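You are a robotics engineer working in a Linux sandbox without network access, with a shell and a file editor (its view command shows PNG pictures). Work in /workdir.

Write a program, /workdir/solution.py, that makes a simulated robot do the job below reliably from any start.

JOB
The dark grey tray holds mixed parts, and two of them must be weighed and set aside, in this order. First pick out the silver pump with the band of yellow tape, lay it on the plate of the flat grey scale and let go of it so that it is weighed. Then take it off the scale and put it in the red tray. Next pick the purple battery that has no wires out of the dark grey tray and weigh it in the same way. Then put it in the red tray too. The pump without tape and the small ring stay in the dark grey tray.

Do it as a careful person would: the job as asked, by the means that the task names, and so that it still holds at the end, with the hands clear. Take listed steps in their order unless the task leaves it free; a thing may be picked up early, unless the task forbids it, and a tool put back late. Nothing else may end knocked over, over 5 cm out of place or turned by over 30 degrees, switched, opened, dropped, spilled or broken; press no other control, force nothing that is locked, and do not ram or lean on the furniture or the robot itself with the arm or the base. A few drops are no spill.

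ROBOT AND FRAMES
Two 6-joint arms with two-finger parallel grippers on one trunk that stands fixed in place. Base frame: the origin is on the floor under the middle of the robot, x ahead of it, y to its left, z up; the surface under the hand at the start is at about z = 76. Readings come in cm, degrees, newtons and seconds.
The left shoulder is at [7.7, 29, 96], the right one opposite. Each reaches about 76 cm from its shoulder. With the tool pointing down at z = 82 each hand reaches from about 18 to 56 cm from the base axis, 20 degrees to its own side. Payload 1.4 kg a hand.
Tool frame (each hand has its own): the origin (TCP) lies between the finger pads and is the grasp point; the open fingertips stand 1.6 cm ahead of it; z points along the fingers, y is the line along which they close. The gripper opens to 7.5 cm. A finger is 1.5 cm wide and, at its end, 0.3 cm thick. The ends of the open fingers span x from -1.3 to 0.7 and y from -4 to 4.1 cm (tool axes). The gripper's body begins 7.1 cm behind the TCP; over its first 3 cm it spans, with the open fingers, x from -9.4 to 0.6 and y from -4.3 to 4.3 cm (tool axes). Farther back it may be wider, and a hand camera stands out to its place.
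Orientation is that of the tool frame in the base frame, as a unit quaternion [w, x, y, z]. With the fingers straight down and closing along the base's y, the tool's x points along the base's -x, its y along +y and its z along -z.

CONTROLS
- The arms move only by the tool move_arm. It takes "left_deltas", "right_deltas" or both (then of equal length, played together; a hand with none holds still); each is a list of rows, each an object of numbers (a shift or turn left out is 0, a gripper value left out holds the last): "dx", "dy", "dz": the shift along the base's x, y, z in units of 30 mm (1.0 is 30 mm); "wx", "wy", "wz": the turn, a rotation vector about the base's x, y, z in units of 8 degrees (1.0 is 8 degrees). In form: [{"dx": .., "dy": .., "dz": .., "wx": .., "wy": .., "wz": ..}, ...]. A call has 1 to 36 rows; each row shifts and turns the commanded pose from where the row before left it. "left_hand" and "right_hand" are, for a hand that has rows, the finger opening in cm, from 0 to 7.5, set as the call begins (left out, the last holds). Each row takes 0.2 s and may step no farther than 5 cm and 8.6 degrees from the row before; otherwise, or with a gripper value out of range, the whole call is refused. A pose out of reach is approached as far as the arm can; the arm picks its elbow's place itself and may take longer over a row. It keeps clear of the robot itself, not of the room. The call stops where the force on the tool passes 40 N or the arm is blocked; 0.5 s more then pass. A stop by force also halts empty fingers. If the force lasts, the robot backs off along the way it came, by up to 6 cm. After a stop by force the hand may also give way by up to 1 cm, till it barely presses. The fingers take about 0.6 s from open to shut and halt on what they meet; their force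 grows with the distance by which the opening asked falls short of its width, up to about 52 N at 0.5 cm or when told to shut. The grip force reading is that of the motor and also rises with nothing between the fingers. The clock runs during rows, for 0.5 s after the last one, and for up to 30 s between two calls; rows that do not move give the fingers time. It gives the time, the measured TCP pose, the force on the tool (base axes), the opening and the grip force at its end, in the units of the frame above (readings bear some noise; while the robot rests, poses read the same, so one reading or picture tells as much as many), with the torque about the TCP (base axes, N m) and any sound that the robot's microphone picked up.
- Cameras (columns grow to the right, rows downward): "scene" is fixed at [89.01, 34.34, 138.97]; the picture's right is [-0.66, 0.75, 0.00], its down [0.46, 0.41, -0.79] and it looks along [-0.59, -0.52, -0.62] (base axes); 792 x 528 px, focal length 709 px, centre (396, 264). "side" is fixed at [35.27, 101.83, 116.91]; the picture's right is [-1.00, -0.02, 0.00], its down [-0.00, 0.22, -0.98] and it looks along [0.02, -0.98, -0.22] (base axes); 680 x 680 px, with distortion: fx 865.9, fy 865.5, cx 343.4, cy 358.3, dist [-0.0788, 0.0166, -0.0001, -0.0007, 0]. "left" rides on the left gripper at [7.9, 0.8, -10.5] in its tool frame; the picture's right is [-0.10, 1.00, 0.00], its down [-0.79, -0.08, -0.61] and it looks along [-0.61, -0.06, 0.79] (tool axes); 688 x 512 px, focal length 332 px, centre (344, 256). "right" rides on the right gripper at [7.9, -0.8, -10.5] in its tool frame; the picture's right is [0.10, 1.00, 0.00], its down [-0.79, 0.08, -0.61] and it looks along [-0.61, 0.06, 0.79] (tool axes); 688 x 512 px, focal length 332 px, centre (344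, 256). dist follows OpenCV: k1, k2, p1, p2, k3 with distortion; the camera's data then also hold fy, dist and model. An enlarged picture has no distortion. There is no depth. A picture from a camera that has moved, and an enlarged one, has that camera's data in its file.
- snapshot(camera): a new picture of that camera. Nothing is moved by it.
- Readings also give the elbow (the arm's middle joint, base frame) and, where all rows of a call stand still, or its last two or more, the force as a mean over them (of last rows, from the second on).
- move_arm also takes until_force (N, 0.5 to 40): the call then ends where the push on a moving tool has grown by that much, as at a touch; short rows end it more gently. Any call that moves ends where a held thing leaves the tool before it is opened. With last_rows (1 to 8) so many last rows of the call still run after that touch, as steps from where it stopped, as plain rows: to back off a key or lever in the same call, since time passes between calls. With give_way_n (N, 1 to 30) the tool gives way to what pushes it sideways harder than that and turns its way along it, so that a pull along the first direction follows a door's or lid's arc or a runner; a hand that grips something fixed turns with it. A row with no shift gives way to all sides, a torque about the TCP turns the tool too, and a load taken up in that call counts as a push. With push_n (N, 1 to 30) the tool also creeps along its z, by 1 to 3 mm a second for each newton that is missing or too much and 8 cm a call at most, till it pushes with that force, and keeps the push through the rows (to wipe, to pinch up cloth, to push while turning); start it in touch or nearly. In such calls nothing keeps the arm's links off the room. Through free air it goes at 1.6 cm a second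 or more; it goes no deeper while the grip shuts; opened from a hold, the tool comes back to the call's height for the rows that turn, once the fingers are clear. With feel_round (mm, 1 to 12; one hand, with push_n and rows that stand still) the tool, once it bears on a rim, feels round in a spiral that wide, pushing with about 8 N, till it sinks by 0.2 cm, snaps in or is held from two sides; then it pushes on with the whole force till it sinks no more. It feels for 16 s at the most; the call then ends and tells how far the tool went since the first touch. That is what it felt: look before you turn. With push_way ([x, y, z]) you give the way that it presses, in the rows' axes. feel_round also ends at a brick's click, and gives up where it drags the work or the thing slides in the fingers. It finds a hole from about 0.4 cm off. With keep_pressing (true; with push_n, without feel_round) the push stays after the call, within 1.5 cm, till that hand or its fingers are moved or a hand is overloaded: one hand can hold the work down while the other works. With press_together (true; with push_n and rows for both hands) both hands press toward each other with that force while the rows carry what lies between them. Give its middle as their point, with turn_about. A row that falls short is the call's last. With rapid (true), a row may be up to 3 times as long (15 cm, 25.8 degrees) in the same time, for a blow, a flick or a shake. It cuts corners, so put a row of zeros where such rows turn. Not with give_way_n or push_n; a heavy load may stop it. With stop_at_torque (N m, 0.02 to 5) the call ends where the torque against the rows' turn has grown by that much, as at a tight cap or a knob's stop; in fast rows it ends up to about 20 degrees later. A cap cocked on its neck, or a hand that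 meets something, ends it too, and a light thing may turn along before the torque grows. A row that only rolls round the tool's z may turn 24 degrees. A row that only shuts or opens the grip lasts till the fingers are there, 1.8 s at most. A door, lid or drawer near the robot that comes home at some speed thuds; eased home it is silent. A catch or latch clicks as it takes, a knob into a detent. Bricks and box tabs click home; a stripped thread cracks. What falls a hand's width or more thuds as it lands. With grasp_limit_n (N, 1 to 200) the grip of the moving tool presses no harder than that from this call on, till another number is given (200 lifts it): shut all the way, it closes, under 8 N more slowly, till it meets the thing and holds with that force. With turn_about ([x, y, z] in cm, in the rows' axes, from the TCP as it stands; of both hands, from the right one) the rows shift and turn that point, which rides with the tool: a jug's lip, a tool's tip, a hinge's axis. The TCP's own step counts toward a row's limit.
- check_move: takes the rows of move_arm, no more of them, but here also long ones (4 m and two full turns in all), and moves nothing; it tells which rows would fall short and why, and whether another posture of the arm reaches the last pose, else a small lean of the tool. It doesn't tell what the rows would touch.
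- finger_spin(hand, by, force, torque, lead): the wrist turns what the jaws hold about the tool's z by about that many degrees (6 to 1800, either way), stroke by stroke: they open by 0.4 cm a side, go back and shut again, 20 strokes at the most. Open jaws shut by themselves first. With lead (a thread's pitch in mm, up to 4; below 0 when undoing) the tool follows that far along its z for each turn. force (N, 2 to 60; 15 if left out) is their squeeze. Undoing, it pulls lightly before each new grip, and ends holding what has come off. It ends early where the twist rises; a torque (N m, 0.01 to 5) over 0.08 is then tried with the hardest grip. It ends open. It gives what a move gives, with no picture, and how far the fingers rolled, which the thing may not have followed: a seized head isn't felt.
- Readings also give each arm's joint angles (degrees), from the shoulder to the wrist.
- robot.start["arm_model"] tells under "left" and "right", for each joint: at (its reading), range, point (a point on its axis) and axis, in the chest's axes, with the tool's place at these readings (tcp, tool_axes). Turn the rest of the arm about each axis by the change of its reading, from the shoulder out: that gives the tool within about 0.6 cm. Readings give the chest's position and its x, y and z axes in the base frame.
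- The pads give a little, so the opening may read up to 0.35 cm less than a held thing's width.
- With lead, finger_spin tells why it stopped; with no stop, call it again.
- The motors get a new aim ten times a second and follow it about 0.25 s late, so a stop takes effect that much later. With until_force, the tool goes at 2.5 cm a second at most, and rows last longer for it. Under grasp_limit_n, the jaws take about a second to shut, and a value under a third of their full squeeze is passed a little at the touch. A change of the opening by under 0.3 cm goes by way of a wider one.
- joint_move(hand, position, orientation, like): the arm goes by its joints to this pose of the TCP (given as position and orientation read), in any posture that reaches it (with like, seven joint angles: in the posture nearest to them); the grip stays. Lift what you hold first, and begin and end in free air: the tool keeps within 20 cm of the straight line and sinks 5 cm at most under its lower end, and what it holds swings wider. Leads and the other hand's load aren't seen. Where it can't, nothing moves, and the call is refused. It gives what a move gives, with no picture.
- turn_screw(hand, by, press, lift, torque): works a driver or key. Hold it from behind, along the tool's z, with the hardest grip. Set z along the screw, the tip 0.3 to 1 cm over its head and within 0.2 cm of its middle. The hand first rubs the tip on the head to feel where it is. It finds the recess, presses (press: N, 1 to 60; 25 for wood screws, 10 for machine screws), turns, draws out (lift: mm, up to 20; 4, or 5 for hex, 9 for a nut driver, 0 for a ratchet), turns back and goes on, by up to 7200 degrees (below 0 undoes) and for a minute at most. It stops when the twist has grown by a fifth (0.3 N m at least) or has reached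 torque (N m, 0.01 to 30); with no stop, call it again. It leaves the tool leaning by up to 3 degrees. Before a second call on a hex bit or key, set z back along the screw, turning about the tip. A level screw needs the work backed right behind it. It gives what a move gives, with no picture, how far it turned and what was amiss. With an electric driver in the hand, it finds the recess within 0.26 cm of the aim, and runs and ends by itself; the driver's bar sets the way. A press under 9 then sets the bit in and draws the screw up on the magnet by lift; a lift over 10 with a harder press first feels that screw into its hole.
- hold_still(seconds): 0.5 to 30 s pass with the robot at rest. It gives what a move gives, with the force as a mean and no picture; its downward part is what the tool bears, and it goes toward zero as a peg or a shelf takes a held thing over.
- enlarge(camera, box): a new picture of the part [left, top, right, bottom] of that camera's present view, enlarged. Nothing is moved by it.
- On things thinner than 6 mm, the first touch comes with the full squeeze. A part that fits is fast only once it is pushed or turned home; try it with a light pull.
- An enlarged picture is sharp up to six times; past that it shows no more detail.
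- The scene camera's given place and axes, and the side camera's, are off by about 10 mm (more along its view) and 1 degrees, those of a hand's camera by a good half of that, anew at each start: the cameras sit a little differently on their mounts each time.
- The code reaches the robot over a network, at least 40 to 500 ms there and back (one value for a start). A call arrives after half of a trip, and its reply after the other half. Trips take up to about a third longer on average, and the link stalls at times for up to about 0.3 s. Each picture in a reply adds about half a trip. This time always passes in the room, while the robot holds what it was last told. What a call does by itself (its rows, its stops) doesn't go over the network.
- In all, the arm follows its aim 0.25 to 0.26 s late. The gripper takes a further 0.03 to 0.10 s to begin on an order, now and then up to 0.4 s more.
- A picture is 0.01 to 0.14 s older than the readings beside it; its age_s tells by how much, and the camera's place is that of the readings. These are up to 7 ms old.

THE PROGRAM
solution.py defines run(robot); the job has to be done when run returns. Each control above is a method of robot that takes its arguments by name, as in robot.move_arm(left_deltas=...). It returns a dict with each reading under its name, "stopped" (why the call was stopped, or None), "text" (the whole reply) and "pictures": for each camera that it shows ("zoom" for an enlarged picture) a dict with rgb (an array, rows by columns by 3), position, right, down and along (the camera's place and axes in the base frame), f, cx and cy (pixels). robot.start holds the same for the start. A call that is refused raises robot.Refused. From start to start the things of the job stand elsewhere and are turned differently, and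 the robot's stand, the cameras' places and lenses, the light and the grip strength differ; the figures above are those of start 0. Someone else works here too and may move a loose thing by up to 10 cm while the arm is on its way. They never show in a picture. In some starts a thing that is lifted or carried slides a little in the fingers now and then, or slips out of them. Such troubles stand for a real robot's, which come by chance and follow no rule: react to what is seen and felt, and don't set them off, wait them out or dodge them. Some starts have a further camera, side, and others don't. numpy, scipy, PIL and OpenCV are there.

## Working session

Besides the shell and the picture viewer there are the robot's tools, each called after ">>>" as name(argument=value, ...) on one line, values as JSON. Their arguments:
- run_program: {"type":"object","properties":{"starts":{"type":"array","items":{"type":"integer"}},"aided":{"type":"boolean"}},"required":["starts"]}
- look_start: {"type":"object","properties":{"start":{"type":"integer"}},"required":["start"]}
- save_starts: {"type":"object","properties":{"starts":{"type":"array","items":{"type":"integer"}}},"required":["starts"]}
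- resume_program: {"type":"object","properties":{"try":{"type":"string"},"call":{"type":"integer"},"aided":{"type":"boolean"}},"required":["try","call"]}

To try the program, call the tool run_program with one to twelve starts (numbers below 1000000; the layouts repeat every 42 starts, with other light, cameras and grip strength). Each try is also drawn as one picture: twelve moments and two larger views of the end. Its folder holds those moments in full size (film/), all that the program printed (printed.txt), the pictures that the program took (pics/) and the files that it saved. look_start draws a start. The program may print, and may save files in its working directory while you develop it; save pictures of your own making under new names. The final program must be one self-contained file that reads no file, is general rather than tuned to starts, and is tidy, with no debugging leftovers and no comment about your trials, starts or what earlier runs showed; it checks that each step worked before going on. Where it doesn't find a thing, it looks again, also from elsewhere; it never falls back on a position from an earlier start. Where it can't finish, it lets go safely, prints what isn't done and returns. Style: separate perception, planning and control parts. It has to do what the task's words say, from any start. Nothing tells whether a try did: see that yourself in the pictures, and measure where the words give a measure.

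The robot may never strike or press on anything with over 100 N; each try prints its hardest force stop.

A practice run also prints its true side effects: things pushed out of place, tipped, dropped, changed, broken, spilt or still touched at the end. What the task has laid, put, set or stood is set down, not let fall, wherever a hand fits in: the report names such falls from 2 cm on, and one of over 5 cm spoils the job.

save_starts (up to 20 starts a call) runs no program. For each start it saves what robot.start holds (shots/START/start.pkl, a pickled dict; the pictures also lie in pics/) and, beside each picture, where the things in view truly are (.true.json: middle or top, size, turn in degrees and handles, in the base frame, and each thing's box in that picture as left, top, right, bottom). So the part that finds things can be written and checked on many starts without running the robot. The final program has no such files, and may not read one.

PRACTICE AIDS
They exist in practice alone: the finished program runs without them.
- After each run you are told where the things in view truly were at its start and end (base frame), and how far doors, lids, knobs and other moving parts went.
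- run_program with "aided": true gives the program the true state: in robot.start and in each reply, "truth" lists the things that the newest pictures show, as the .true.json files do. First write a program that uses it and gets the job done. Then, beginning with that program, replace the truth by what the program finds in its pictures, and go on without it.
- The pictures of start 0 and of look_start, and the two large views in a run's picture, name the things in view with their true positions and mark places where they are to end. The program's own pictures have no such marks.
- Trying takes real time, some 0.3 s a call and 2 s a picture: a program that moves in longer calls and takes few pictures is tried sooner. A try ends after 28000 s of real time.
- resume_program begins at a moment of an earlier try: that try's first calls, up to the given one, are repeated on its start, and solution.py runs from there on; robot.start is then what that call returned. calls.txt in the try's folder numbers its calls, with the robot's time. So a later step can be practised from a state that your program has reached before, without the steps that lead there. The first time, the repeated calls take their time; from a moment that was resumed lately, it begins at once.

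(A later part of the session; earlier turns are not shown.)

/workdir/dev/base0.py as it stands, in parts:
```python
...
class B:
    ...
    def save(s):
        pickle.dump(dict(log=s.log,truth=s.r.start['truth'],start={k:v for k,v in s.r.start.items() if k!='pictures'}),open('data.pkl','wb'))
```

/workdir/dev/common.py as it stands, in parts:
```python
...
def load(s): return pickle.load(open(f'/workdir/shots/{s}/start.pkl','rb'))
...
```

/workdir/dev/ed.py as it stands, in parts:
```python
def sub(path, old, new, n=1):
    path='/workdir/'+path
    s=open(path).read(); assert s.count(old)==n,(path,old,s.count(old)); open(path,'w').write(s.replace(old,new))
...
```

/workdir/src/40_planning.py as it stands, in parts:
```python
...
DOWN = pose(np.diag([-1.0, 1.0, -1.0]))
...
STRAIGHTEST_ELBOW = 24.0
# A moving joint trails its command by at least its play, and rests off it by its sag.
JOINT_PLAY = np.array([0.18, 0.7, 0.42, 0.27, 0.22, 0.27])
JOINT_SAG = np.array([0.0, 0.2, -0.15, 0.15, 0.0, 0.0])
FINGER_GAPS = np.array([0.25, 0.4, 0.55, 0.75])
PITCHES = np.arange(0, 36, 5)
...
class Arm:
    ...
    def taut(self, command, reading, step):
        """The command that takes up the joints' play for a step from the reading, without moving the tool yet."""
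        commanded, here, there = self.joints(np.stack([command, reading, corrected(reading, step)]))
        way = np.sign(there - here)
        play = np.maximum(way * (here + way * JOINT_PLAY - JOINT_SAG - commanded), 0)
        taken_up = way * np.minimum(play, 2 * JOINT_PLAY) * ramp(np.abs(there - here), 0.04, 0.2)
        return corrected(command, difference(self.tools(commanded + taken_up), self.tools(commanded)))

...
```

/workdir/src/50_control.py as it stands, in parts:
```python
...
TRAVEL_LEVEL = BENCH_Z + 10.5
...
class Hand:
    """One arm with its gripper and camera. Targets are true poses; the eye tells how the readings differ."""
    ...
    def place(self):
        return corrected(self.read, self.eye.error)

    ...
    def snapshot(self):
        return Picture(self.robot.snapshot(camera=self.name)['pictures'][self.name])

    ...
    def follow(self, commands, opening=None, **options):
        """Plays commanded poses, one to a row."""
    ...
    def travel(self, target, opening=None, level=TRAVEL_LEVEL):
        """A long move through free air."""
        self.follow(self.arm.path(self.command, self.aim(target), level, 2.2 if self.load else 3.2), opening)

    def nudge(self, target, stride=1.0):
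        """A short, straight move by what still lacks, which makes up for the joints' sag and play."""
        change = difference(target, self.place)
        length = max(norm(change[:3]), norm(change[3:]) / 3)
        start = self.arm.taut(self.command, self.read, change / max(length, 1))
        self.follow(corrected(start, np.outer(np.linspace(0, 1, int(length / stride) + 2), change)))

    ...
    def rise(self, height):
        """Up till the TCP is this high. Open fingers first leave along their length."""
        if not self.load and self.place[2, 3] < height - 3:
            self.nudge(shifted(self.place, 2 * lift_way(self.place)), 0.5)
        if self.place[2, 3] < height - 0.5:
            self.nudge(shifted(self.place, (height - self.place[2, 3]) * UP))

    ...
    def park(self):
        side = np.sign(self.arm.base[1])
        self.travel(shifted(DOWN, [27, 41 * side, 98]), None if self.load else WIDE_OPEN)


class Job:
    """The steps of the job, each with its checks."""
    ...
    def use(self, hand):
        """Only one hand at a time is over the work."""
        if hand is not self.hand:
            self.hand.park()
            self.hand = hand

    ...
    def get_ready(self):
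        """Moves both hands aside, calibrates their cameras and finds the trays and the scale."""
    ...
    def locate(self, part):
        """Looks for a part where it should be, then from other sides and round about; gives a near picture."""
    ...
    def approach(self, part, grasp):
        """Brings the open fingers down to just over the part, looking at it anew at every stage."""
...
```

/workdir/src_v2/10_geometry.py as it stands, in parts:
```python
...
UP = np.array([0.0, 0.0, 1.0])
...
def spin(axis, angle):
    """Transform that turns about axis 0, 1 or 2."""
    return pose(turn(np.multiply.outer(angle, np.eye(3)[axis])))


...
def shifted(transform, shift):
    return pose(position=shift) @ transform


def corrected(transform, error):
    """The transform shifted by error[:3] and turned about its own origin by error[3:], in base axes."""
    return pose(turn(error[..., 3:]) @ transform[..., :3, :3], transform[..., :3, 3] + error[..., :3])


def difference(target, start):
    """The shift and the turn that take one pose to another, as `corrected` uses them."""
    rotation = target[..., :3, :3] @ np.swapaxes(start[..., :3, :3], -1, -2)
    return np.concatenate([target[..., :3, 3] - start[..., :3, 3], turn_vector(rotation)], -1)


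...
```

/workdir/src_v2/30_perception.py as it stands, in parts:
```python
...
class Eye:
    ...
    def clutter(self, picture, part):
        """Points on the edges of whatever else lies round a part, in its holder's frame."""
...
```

```bash
cd /workdir/dev; python3 - <<'EOF'
from ed import *
sub(L,'''# A moving joint trails its command by at least its play, and rests off it by its sag.
JOINT_PLAY = np.array([0.18, 0.7, 0.42, 0.27, 0.22, 0.27])
JOINT_SAG = np.array([0.0, 0.2, -0.15, 0.15, 0.0, 0.0])
''','''# How far each joint trails its command, where that is regular enough to be made up for.
JOINT_PLAY = np.array([0.15, 0.72, 0.0, 0.0, 0.2, 0.2])
JOINT_SAG = np.array([0.0, 0.1, 0.0, 0.0, 0.0, 0.0])
''')
EOF
cat > /tmp/exp.py <<'EOF'

import pickle
def run(robot):
    h = Hand(robot, 'right'); Hand(robot, 'left').park()
    data = []; rng = np.random.default_rng(1)
    def go(target, shares):
        change = difference(target, h.place); length = norm(change[:3])
        start = h.arm.taut(h.command, h.read, change / max(length, 1))
        h.follow(corrected(start, np.outer(shares, change)))
        return difference(h.place, target)
    lin = lambda n: np.linspace(0, 1, n + 1)
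    profiles = dict(lin2=lin(2), lin6=lin(6), ease8=1 - (1 - lin(8)) ** 2, lin20=lin(20), jump=np.array([0, 1.0]))
    for k, (p, yaw, pitch) in enumerate((((56, -5, 81), 10, 30), ((50, -5, 81), 85, 22))):
        base = shifted(spin(2, yaw) @ spin(1, -pitch) @ DOWN, p)
        h.travel(shifted(base, 6 * UP))
        for rep in range(5):
            for name, shares in profiles.items():
                off = lambda s: np.r_[rng.normal(size=2) * s, 0]
                h.follow([shifted(base, (3 + i) * UP + off(0.15)) for i in (0, 2, 3, 3, 2, 1)])
                e1 = go(shifted(base, 1.7 * UP + off(0.1)), shares)
                e2 = go(shifted(base, off(0.1)), shares)
                data.append((k, name, e1, e2))
    pickle.dump(data, open('exp.pkl', 'wb'))
EOF
cd ..; cat src/10_geometry.py src/20_shapes.py src/30_perception.py src/40_planning.py src/50_control.py /tmp/exp.py > solution.py
```

```text
(no output)
```

>>> run_program(starts=[3,11], aided=true)

```text
start 3: the program ran to its end; ended at 369 s after 153 calls; force stops 0; side effects: none; picture: runs/016_start3/film.png
truly, at the start (base frame, cm): yellow-taped pump middle [50.0, 9.5, 77.5], turned -4.0 degrees; bench scale pan top [59.8, -5.0, 77.8], turned -90.0 degrees; reject tray middle [49.5, -29.4, 78.0], turned 154.0 degrees; bare battery cell middle [55.4, 11.9, 77.0], turned -89.0 degrees; bench scale tare button middle [49.4, -10.5, 77.9], slid to -0.0 (shut 0.0, open 0.2); bench scale middle [58.0, -5.0, 76.9], turned -90.0 degrees; pump tray middle [50.0, 12.0, 78.0], turned -90.0 degrees; tester vent valve middle [62.6, 46.3, 80.9], turned to 0.0 degrees (shut 0.0, open 90.0); bare pump middle [49.4, 14.6, 77.5], turned 0.0 degrees; tester run button middle [62.6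, 51.7, 80.2], slid to -0.0 (shut 0.0, open 0.3); charger power switch middle [62.6, 25.0, 80.5], turned to 0.0 degrees (shut 0.0, open 90.0)
truly, at the end (base frame, cm): yellow-taped pump middle [50.0, 9.5, 77.5], turned -4.0 degrees; bench scale pan top [59.8, -5.0, 77.8], turned -90.0 degrees; reject tray middle [49.5, -29.4, 78.0], turned 154.0 degrees; bare battery cell middle [55.4, 11.9, 77.0], turned -89.0 degrees; bench scale tare button middle [49.4, -10.5, 77.9], slid to -0.0 (shut 0.0, open 0.2); bench scale middle [58.0, -5.0, 76.9], turned -90.0 degrees; pump tray middle [50.0, 12.0, 78.0], turned -90.0 degrees; bare pump middle [49.4, 14.6, 77.5], turned 0.0 degrees; spare bottle collar middle [55.6, 16.1, 77.1], turned -90.0 degrees; laid-out set's battery cell middle [74.9, 1.5, 76.7], turned 90.0 degrees; intake tube middle [75.7, -10.7, 76.8]; laid-out set's bottle collar middle [76.7, -5.9, 77.4], turned 143.0 degrees; black cell lead middle [74.2, 5.6, 76.3]; laid-out set's intake weight middle [74.9, -15.8, 76.7], turned 90.0 degrees; feed tube middle [78.4, -2.4, 77.6]; red cell lead middle [75.6, 9.2, 76.4]
truly, parts that move: bench scale tare button slides from 0 (shut) to 2 (open) mm: -0 at the start, -0 to -0 on the way, -0 at the end; tester vent valve turns from 0 (shut) to 90 (open) degrees: 0 at the start, 0 to 0 on the way, 0 at the end; tester run button slides from 0 (shut) to 3 (open) mm: -0 at the start, -0 to -0 on the way, -0 at the end; charger power switch turns from 0 (shut) to 90 (open) degrees: 0 at the start, 0 to 0 on the way, 0 at the end

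start 11: the program ran to its end; ended at 386 s after 153 calls; force stops 0; side effects: none; picture: runs/016_start11/film.png
truly, at the start (base frame, cm): yellow-taped pump middle [50.0, 9.5, 77.5], turned -4.0 degrees; bench scale pan top [59.8, -5.0, 77.8], turned -90.0 degrees; reject tray middle [38.6, -27.6, 78.0], turned -155.0 degrees; bare battery cell middle [55.4, 11.9, 77.0], turned -89.0 degrees; bench scale tare button middle [49.4, -10.5, 77.9], slid to -0.0 (shut 0.0, open 0.2); bench scale middle [58.0, -5.0, 76.9], turned -90.0 degrees; pump tray middle [50.0, 12.0, 78.0], turned -90.0 degrees; tester vent valve middle [62.6, 46.3, 80.9], turned to 0.0 degrees (shut 0.0, open 90.0); bare pump middle [49.4, 14.6, 77.5], turned 0.0 degrees; tester run button middle [62.6, 51.7, 80.2], slid to -0.0 (shut 0.0, open 0.3); charger power switch middle [62.6, 25.0, 80.5], turned to 0.0 degrees (shut 0.0, open 90.0)
truly, at the end (base frame, cm): yellow-taped pump middle [50.0, 9.5, 77.5], turned -4.0 degrees; bench scale pan top [59.8, -5.0, 77.8], turned -90.0 degrees; reject tray middle [38.6, -27.6, 78.0], turned -155.0 degrees; bare battery cell middle [55.4, 11.9, 77.0], turned -89.0 degrees; bench scale tare button middle [49.4, -10.5, 77.9], slid to -0.0 (shut 0.0, open 0.2); bench scale middle [58.0, -5.0, 76.9], turned -90.0 degrees; pump tray middle [50.0, 12.0, 78.0], turned -90.0 degrees; bare pump middle [49.4, 14.6, 77.5], turned 0.0 degrees; spare bottle collar middle [55.6, 16.1, 77.1], turned -90.0 degrees; laid-out set's battery cell middle [74.9, 1.5, 76.7], turned 90.0 degrees; intake tube middle [75.7, -10.7, 76.8]; laid-out set's bottle collar middle [76.7, -5.9, 77.4], turned 143.0 degrees; laid-out set's intake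 weight middle [74.9, -15.8, 76.7], turned 90.0 degrees; black cell lead middle [74.2, 5.6, 76.3]; feed tube middle [78.4, -2.4, 77.6]; red cell lead middle [75.6, 9.2, 76.4]
truly, parts that move: bench scale tare button slides from 0 (shut) to 2 (open) mm: -0 at the start, -0 to -0 on the way, -0 at the end; tester vent valve turns from 0 (shut) to 90 (open) degrees: 0 at the start, 0 to 0 on the way, 0 at the end; tester run button slides from 0 (shut) to 3 (open) mm: -0 at the start, -0 to -0 on the way, -0 at the end; charger power switch turns from 0 (shut) to 90 (open) degrees: 0 at the start, 0 to 0 on the way, 0 at the end
```

```bash
cd /workdir; cat > dev/ex2.py <<'EOF'
import pickle,sys,numpy as np
np.set_printoptions(precision=2,suppress=True,linewidth=200,floatmode='fixed',sign=' ')
for run in sys.argv[1:]:
  d=pickle.load(open('/workdir/runs/%s/exp.pkl'%run,'rb'))
  for k in sorted({x[0] for x in d}):
    for name in dict.fromkeys(x[1] for x in d):
        e1=np.array([x[2][:3] for x in d if x[:2]==(k,name)]); e2=np.array([x[3][:3] for x in d if x[:2]==(k,name)])
        print(run[4:],k,'%-6s'%name,'first mean',e1.mean(0),'| second mean',e2.mean(0),'sd',e2.std(0),'z',e2[:,2])
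EOF
python3 dev/ex2.py 016_start3 016_start11
```

```text
start3 0 lin2   first mean [-0.12  0.01 -0.24] | second mean [-0.09 -0.06 -0.15] sd [ 0.10  0.05  0.22] z [-0.31 -0.03  0.03  0.06 -0.49]
start3 0 lin6   first mean [ 0.05  0.04  0.06] | second mean [-0.07  0.02 -0.11] sd [ 0.07  0.08  0.30] z [ 0.04 -0.36  0.29 -0.55  0.02]
start3 0 ease8  first mean [ 0.05  0.05  0.11] | second mean [-0.02  0.03 -0.04] sd [ 0.07  0.08  0.14] z [-0.14 -0.25  0.07 -0.04  0.15]
start3 0 lin20  first mean [-0.03 -0.03 -0.10] | second mean [-0.06  0.01 -0.36] sd [ 0.12  0.09  0.18] z [-0.05 -0.56 -0.28 -0.47 -0.43]
start3 0 jump   first mean [-0.02 -0.03 -0.14] | second mean [ 0.04  0.03 -0.07] sd [ 0.20  0.12  0.65] z [ 0.12 -0.75 -0.91  0.52  0.66]
start3 1 lin2   first mean [-0.01 -0.00  0.11] | second mean [-0.01 -0.05 -0.26] sd [ 0.18  0.08  0.39] z [-0.69 -0.05 -0.76  0.04  0.18]
start3 1 lin6   first mean [ 0.13 -0.01  0.14] | second mean [-0.01 -0.04 -0.20] sd [ 0.07  0.07  0.22] z [-0.54 -0.05  0.10 -0.32 -0.17]
start3 1 ease8  first mean [ 0.11  0.01  0.03] | second mean [ 0.05 -0.04 -0.21] sd [ 0.05  0.04  0.26] z [ 0.04 -0.71 -0.14 -0.08 -0.15]
start3 1 lin20  first mean [ 0.06 -0.06 -0.16] | second mean [ 0.04 -0.01 -0.15] sd [ 0.10  0.06  0.19] z [-0.36  0.11 -0.01 -0.10 -0.38]
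start3 1 jump   first mean [ 0.08 -0.01 -0.08] | second mean [-0.12 -0.09 -0.37] sd [ 0.08  0.05  0.27] z [-0.60 -0.75 -0.09 -0.10 -0.31]
start11 0 lin2   first mean [-0.06  0.01 -0.06] | second mean [ 0.02  0.04 -0.20] sd [ 0.13  0.05  0.37] z [ 0.12 -0.52  0.35 -0.49 -0.48]
start11 0 lin6   first mean [ 0.01  0.06 -0.13] | second mean [-0.09 -0.06 -0.36] sd [ 0.07  0.04  0.23] z [-0.51 -0.30  0.07 -0.54 -0.51]
start11 0 ease8  first mean [ 0.05  0.03  0.15] | second mean [-0.01  0.02 -0.16] sd [ 0.11  0.05  0.29] z [-0.09 -0.29  0.29 -0.60 -0.13]
start11 0 lin20  first mean [-0.10 -0.05 -0.33] | second mean [-0.03  0.04 -0.19] sd [ 0.15  0.07  0.21] z [-0.02 -0.38 -0.32  0.12 -0.37]
start11 0 jump   first mean [-0.01  0.02 -0.07] | second mean [ 0.06  0.04 -0.05] sd [ 0.19  0.06  0.40] z [-0.12 -0.50 -0.47  0.36  0.46]
start11 1 lin2   first mean [ 0.03  0.04  0.12] | second mean [-0.01  0.03 -0.22] sd [ 0.08  0.04  0.23] z [ 0.01 -0.63 -0.31 -0.13 -0.06]
start11 1 lin6   first mean [ 0.02  0.01 -0.10] | second mean [-0.05 -0.03 -0.27] sd [ 0.10  0.03  0.22] z [-0.55 -0.48 -0.24 -0.17  0.07]
start11 1 ease8  first mean [ 0.02 -0.01 -0.12] | second mean [-0.05 -0.03 -0.31] sd [ 0.10  0.02  0.23] z [-0.22 -0.30 -0.61 -0.48  0.07]
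start11 1 lin20  first mean [-0.08 -0.08 -0.34] | second mean [ 0.00 -0.07 -0.15] sd [ 0.10  0.08  0.36] z [-0.22 -0.40 -0.35  0.56 -0.35]
start11 1 jump   first mean [ 0.06 -0.01 -0.02] | second mean [-0.09 -0.04 -0.18] sd [ 0.11  0.06  0.25] z [ 0.08 -0.62 -0.12 -0.27  0.02]
```

```bash
cd /workdir/dev; for r in 014_start1 014_start5 014_start7 014_start16 015_start2 015_start3 015_start6 015_start9 015_start14 015_start19; do python3 - $r <<'EOF'
import sys,re
L=open('/workdir/runs/%s/log.txt'%sys.argv[1]).read().split('\n'); out=sys.argv[1][4:]
i=0
for k,l in enumerate(L):
    if '> lay taped' in l:
        seq=[]; roll=None
        for m in L[k:]:
            if 'PLAN laying' in m: roll=re.search(r'roll(\S+)',m).group(1)
            if '> deliver' in m: break
            w=re.search(r"WATCH.*?'yellow', \[(\S+), (\S+), (\S+)\]",m)
            if w: seq.append('%s,%s'%w.groups()[:2])
            w=re.search(r"track_part.*TRUE \((\S+) (\S+)",m)
            if w: seq.append('L%s,%s'%w.groups())
            w=re.search(r"detect_part.*TRUE \((\S+) (\S+)",m)
            if w: seq.append('L%s,%s'%w.groups())
        out+='\n    roll %s '%roll+' '.join(seq)
print(out)
EOF
done; python3 - <<'EOF'
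from PIL import Image
import glob,pickle,cv2,numpy as np
d=pickle.load(open('/workdir/runs/015_start3/log.pkl','rb'))['shots']
ims=[cv2.imdecode(d[k]['rgb'],1) for k in (9,35,36)]
Image.fromarray(np.hstack([cv2.resize(i[20:330,130:560],None,fx=1.15,fy=1.15) for i in ims])).save('/tmp/a.png')
EOF
```

```text
start1
    roll 0.0 55.6,-13.6 55.5,-13.8 55.5,-14.3 55.5,-15.4 L1.21,-5.38 L1.21,-5.38
    roll 0.0 49.6,-42.0 49.6,-42.0 49.6,-42.0 49.6,-42.0 L1.12,1.27 L1.12,1.27
start5
    roll 0.0 59.2,-7.9 59.3,-8.1 59.9,-9.1 59.9,-9.1 L0.78,-4.74 L0.78,-4.74
    roll 0.0 56.8,-30.4 56.7,-30.4 56.7,-30.4 56.7,-30.4 L0.70,1.25 L0.70,1.25
start7
    roll -0.0 45.7,31.5 45.7,31.5 45.7,31.5 45.7,31.5 L0.71,-0.98 L0.71,-0.98
    roll -0.0 40.4,2.0 40.4,2.0 40.4,2.0 40.4,2.0 L1.13,1.21 L1.13,1.21
start16
    roll -16.0 60.4,-2.1 60.6,-2.7 61.0,-3.9 61.0,-4.2 L1.76,-4.56 L1.76,-4.56
    roll 0.0 61.2,-20.3 61.2,-20.4 61.2,-20.4 61.2,-20.4 L-0.52,0.89 L-0.52,0.89
start2
    roll -0.0 49.5,-0.1 49.5,-0.1 49.5,-0.1 49.5,-0.1 L0.59,0.81 L0.59,0.81
    roll 0.0 27.0,-16.6 27.0,-16.6 27.0,-16.6 27.0,-16.6 L1.21,1.10 L1.21,1.10
start3
    roll 0.0 60.3,-6.6 60.3,-6.8 60.3,-6.8 60.3,-6.8 L1.17,-2.43 L1.17,-2.43
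    roll 0.0 48.6,-28.2 48.6,-28.2 48.6,-28.2 48.6,-28.2 L-0.61,1.33 L-0.61,1.33
start6
    roll -8.0 55.6,-3.8 55.5,-4.1 55.5,-4.9 55.5,-5.2 L1.21,-5.20 L1.21,-5.20
    roll 0.0 58.0,-17.2 58.0,-17.4 58.4,-18.2 58.4,-18.4 L-0.61,-0.16 L-0.61,-0.16
start9
    roll -8.0 55.3,0.3 55.3,0.2 55.3,0.2 55.3,0.2 L1.05,-0.13 L1.05,-0.13
    roll -0.0 47.9,-20.4 47.9,-20.5 47.9,-20.5 47.9,-20.5 L-1.17,1.15 L-1.17,1.15
start14
    roll 0.0 49.9,-10.0 49.8,-10.0 49.8,-10.0 49.8,-10.0 L0.87,-0.90 L0.87,-0.90
    roll 0.0 39.7,-28.2 39.7,-28.2 39.7,-28.2 39.7,-28.2 L-0.90,1.36 L-0.90,1.36
start19
    roll -8.0 54.0,2.1 54.0,2.0 54.0,2.0 54.0,2.0 L-0.12,-3.65 L-0.12,-3.65
    roll -0.0 40.5,-25.3 40.5,-25.3 40.5,-25.3 40.5,-25.3 L1.27,1.53 L1.27,1.53
```

View /tmp/a.png

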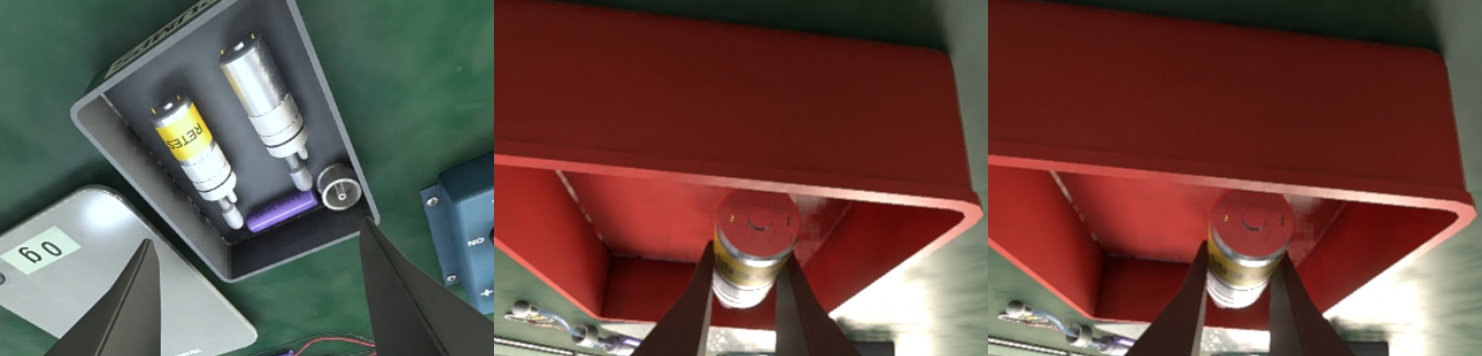

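```bash
cd /workdir; cat > /tmp/exp.py <<'EOF'

def run(robot):
    job = Job(robot); job.get_ready()
    def truth(h):
        T = {t['name']: t for t in robot.snapshot(camera=h.name)['truth']}
        return [(T[n]['centre'][:2], T[n]['yaw']) if n in T else None for n in ('bare pump', 'pump tray')]
    part = job.scene.parts[0]
    picture = job.locate(part); clutter = job.hand.eye.clutter(picture, part)
    grasp = job.planner.grasp(part, job.scene.scale, clutter); job.use(grasp.hand); h = job.hand
    job.approach(part, grasp); first = truth(h); print(h.name, first)
    for depth in (0.4, 0.6, 0.6, 0.8, 0.8, 1.0, 1.0, 1.4, 1.4):
        t = part.place @ grasp.approach
        h.nudge(shifted(t, -depth * UP), 0.4); z = h.place[:3, 3] - t[:3, 3]
        F = robot.hold_still(seconds=3)[h.name + '_wrist_force']
        h.nudge(shifted(t, 1.0 * UP), 0.4); h.nudge(shifted(t, 1.0 * UP), 0.4); robot.hold_still(seconds=2)
        now = truth(h); print(depth, np.round(z, 2), F[2], '' if now == first else now)
        if now[0] and abs(np.subtract(now[0][0], first[0][0])).max() > 0.5: break
    h.rise(TRAVEL_LEVEL)
EOF
cat src/10_geometry.py src/20_shapes.py src/30_perception.py src/40_planning.py src/50_control.py /tmp/exp.py > solution.py
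```

```text
(no output)
```

>>> run_program(starts=[3,7,9], aided=true)

```text
start 3: the program ran to its end; ended at 112 s after 53 calls; force stops 0; side effects: pump was pushed out of place; picture: runs/017_start3/film.png
truly, at the start (base frame, cm): yellow-taped pump middle [50.0, 9.5, 77.5], turned -4.0 degrees; bench scale pan top [59.8, -5.0, 77.8], turned -90.0 degrees; reject tray middle [49.5, -29.4, 78.0], turned 154.0 degrees; bare battery cell middle [55.4, 11.9, 77.0], turned -89.0 degrees; bench scale tare button middle [49.4, -10.5, 77.9], slid to -0.0 (shut 0.0, open 0.2); bench scale middle [58.0, -5.0, 76.9], turned -90.0 degrees; pump tray middle [50.0, 12.0, 78.0], turned -90.0 degrees; tester vent valve middle [62.6, 46.3, 80.9], turned to 0.0 degrees (shut 0.0, open 90.0); bare pump middle [49.4, 14.6, 77.5], turned 0.0 degrees; tester run button middle [62.6, 51.7, 80.2], slid to -0.0 (shut 0.0, open 0.3); charger power switch middle [62.6, 25.0, 80.5], turned to 0.0 degrees (shut 0.0, open 90.0)
truly, at the end (base frame, cm): yellow-taped pump middle [49.9, 8.8, 77.5], turned -4.0 degrees; bench scale pan top [59.8, -5.0, 77.8], turned -90.0 degrees; reject tray middle [49.5, -29.4, 78.0], turned 154.0 degrees; bare battery cell middle [55.4, 11.9, 77.0], turned -89.0 degrees; bare pump middle [49.4, 12.6, 77.5], turned 0.0 degrees; pump tray middle [50.0, 12.0, 78.0], turned -90.0 degrees; spare bottle collar middle [55.6, 16.1, 77.1], turned -90.0 degrees; bench scale middle [58.0, -5.0, 76.9], turned -90.0 degrees; charger power switch middle [62.6, 25.0, 80.5], turned to 0.0 degrees (shut 0.0, open 90.0); bench scale tare button middle [49.4, -10.5, 77.9], slid to -0.0 (shut 0.0, open 0.2); black cell lead middle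 [74.2, 5.6, 76.3]; red cell lead middle [75.6, 9.2, 76.4]; laid-out set's battery cell middle [74.9, 1.5, 76.7], turned 90.0 degrees; black motor lead middle [77.9, 10.9, 76.9]; charger contact slide middle [69.0, 33.6, 81.4], slid to 1.6 (shut 0.0, open 1.6); laid-out set's switch panel middle [78.5, 15.0, 76.4], turned 0.0 degrees
truly, parts that move: bench scale tare button slides from 0 (shut) to 2 (open) mm: -0 at the start, -0 to -0 on the way, -0 at the end; tester vent valve turns from 0 (shut) to 90 (open) degrees: 0 at the start, 0 to 0 on the way, 0 at the end; tester run button slides from 0 (shut) to 3 (open) mm: -0 at the start, -0 to -0 on the way, -0 at the end; charger power switch turns from 0 (shut) to 90 (open) degrees: 0 at the start, 0 to 0 on the way, 0 at the end; charger contact slide slides from 0 (shut) to 16 (open) mm: 16 at the start, 16 to 16 on the way, 16 at the end
right [([49.4, 14.6], 0.0), ([50.0, 12.0], -90.0)]
0.4 [ 0.06 -0.03  0.01] 1.9 
0.6 [-0.1   0.03 -0.26] 1.7 
0.6 [ 0.01  0.01 -0.32] 1.7 [([49.4, 12.8], 0.0), ([50.0, 12.0], -90.0)]

start 7: the program ran to its end; ended at 72 s after 38 calls; force stops 0; side effects: pump was pushed out of place; picture: runs/017_start7/film.png
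truly, at the start (base frame, cm): yellow-taped pump middle [28.6, 35.0, 77.5], turned 41.0 degrees; bench scale pan top [45.8, 31.7, 77.8], turned -45.0 degrees; reject tray middle [41.6, 2.2, 78.0], turned -178.0 degrees; bare battery cell middle [30.8, 40.5, 77.0], turned -44.0 degrees; bare pump middle [24.6, 38.2, 77.5], turned 45.0 degrees; pump tray middle [26.9, 36.8, 78.0], turned -45.0 degrees; spare bottle collar middle [27.9, 43.6, 77.1], turned -45.0 degrees; bench scale tare button middle [42.4, 20.4, 77.9], slid to -0.0 (shut 0.0, open 0.2); bench scale middle [44.5, 30.4, 76.9], turned -45.0 degrees; charger power switch middle [26.6, 54.9, 80.5], turned to 0.0 degrees (shut 0.0, open 90.0); black cell lead middle [48.5, 49.4, 76.3]; laid-out set's battery cell middle [51.9, 46.9, 76.7], turned 135.0 degrees; red cell lead middle [46.9, 52.9, 76.4]; charger contact slide middle [25.0, 65.5, 81.4], slid to 1.6 (shut 0.0, open 1.6); black motor lead middle [47.4, 55.7, 76.9]; laid-out set's pump middle [53.7, 50.9, 77.2], turned -45.0 degrees
truly, at the end (base frame, cm): yellow-taped pump middle [28.3, 35.4, 77.5], turned 41.0 degrees; bench scale pan top [45.8, 31.7, 77.8], turned -45.0 degrees; reject tray middle [41.6, 2.2, 78.0], turned -178.0 degrees; bare battery cell middle [30.8, 40.5, 77.0], turned -44.0 degrees; bare pump middle [25.8, 36.8, 77.5], turned 45.0 degrees; pump tray middle [26.9, 36.8, 78.0], turned -45.0 degrees; spare bottle collar middle [27.9, 43.6, 77.1], turned -45.0 degrees; bench scale middle [44.5, 30.4, 76.9], turned -45.0 degrees; charger power switch middle [26.6, 54.9, 80.5], turned to 0.0 degrees (shut 0.0, open 90.0); bench scale tare button middle [42.4, 20.4, 77.9], slid to -0.0 (shut 0.0, open 0.2); black cell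 lead middle [48.5, 49.4, 76.3]; red cell lead middle [46.9, 52.9, 76.4]; laid-out set's battery cell middle [51.9, 46.9, 76.7], turned 135.0 degrees; laid-out set's switch panel middle [44.9, 59.0, 76.4], turned 45.0 degrees; laid-out set's pump middle [53.7, 50.9, 77.2], turned -45.0 degrees; charger contact slide middle [25.0, 65.5, 81.4], slid to 1.6 (shut 0.0, open 1.6)
truly, parts that move: bench scale tare button slides from 0 (shut) to 2 (open) mm: -0 at the start, -0 to -0 on the way, -0 at the end; charger power switch turns from 0 (shut) to 90 (open) degrees: 0 at the start, 0 to 0 on the way, 0 at the end; charger contact slide slides from 0 (shut) to 16 (open) mm: 16 at the start, 16 to 16 on the way, 16 at the end
left [([24.6, 38.2], 45.0), ([26.9, 36.8], -45.0)]
0.4 [-0.14 -0.03 -0.44] 2.8 
0.6 [ 0.14  0.05 -0.31] 2.4 [([25.8, 36.9], 45.0), ([26.9, 36.8], -45.0)]

start 9: the program ran to its end; ended at 88 s after 44 calls; force stops 0; side effects: pump was pushed out of place; picture: runs/017_start9/film.png
truly, at the start (base frame, cm): yellow-taped pump middle [45.0, 14.5, 77.5], turned -4.0 degrees; bench scale pan top [54.8, 0.0, 77.8], turned -90.0 degrees; reject tray middle [48.7, -21.3, 78.0], turned 141.0 degrees; bare battery cell middle [50.4, 16.9, 77.0], turned -89.0 degrees; bench scale tare button middle [44.4, -5.5, 77.9], slid to -0.0 (shut 0.0, open 0.2); bench scale middle [53.0, 0.0, 76.9], turned -90.0 degrees; tester vent valve middle [57.6, 51.3, 80.9], turned to 0.0 degrees (shut 0.0, open 90.0); tester run button middle [57.6, 56.7, 80.2], slid to -0.0 (shut 0.0, open 0.3); bare pump middle [44.4, 19.6, 77.5], turned 0.0 degrees; pump tray middle [45.0, 17.0, 78.0], turned -90.0 degrees; charger power switch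 middle [57.6, 30.0, 80.5], turned to 0.0 degrees (shut 0.0, open 90.0); spare bottle collar middle [50.6, 21.1, 77.1], turned -90.0 degrees; charger contact slide middle [64.0, 38.6, 81.4], slid to 1.6 (shut 0.0, open 1.6)
truly, at the end (base frame, cm): yellow-taped pump middle [44.9, 12.9, 77.5], turned -4.0 degrees; bench scale pan top [54.8, 0.0, 77.8], turned -90.0 degrees; reject tray middle [48.7, -21.3, 78.0], turned 141.0 degrees; bare battery cell middle [50.4, 16.9, 77.0], turned -89.0 degrees; bare pump middle [44.3, 17.8, 77.5], turned -1.0 degrees; pump tray middle [45.0, 17.0, 78.0], turned -90.0 degrees; spare bottle collar middle [50.6, 21.1, 77.1], turned -90.0 degrees; bench scale middle [53.0, 0.0, 76.9], turned -90.0 degrees; charger power switch middle [57.6, 30.0, 80.5], turned to 0.0 degrees (shut 0.0, open 90.0); bench scale tare button middle [44.4, -5.5, 77.9], slid to -0.0 (shut 0.0, open 0.2); black cell lead middle [69.2, 10.6, 76.3]; red cell lead middle [70.6, 14.2, 76.4]; laid-out set's battery cell middle [69.9, 6.5, 76.7], turned 90.0 degrees; black motor lead middle [72.9, 15.9, 76.9]; charger contact slide middle [64.0, 38.6, 81.4], slid to 1.6 (shut 0.0, open 1.6); laid-out set's switch panel middle [73.5, 20.0, 76.4], turned 0.0 degrees
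truly, parts that move: bench scale tare button slides from 0 (shut) to 2 (open) mm: -0 at the start, -0 to -0 on the way, -0 at the end; tester vent valve turns from 0 (shut) to 90 (open) degrees: 0 at the start, 0 to 0 on the way, 0 at the end; tester run button slides from 0 (shut) to 3 (open) mm: -0 at the start, -0 to -0 on the way, -0 at the end; charger power switch turns from 0 (shut) to 90 (open) degrees: 0 at the start, 0 to 0 on the way, 0 at the end; charger contact slide slides from 0 (shut) to 16 (open) mm: 16 at the start, 16 to 16 on the way, 16 at the end
left [([44.4, 19.6], 0.0), ([45.0, 17.0], -90.0)]
0.4 [ 0.03 -0.14 -0.4 ] 2.4 
0.6 [-0.13 -0.02 -0.39] 1.4 
0.6 [ 0.21 -0.16 -0.34] 1.3 [([44.3, 18.0], -1.0), ([45.0, 17.0], -90.0)]
```

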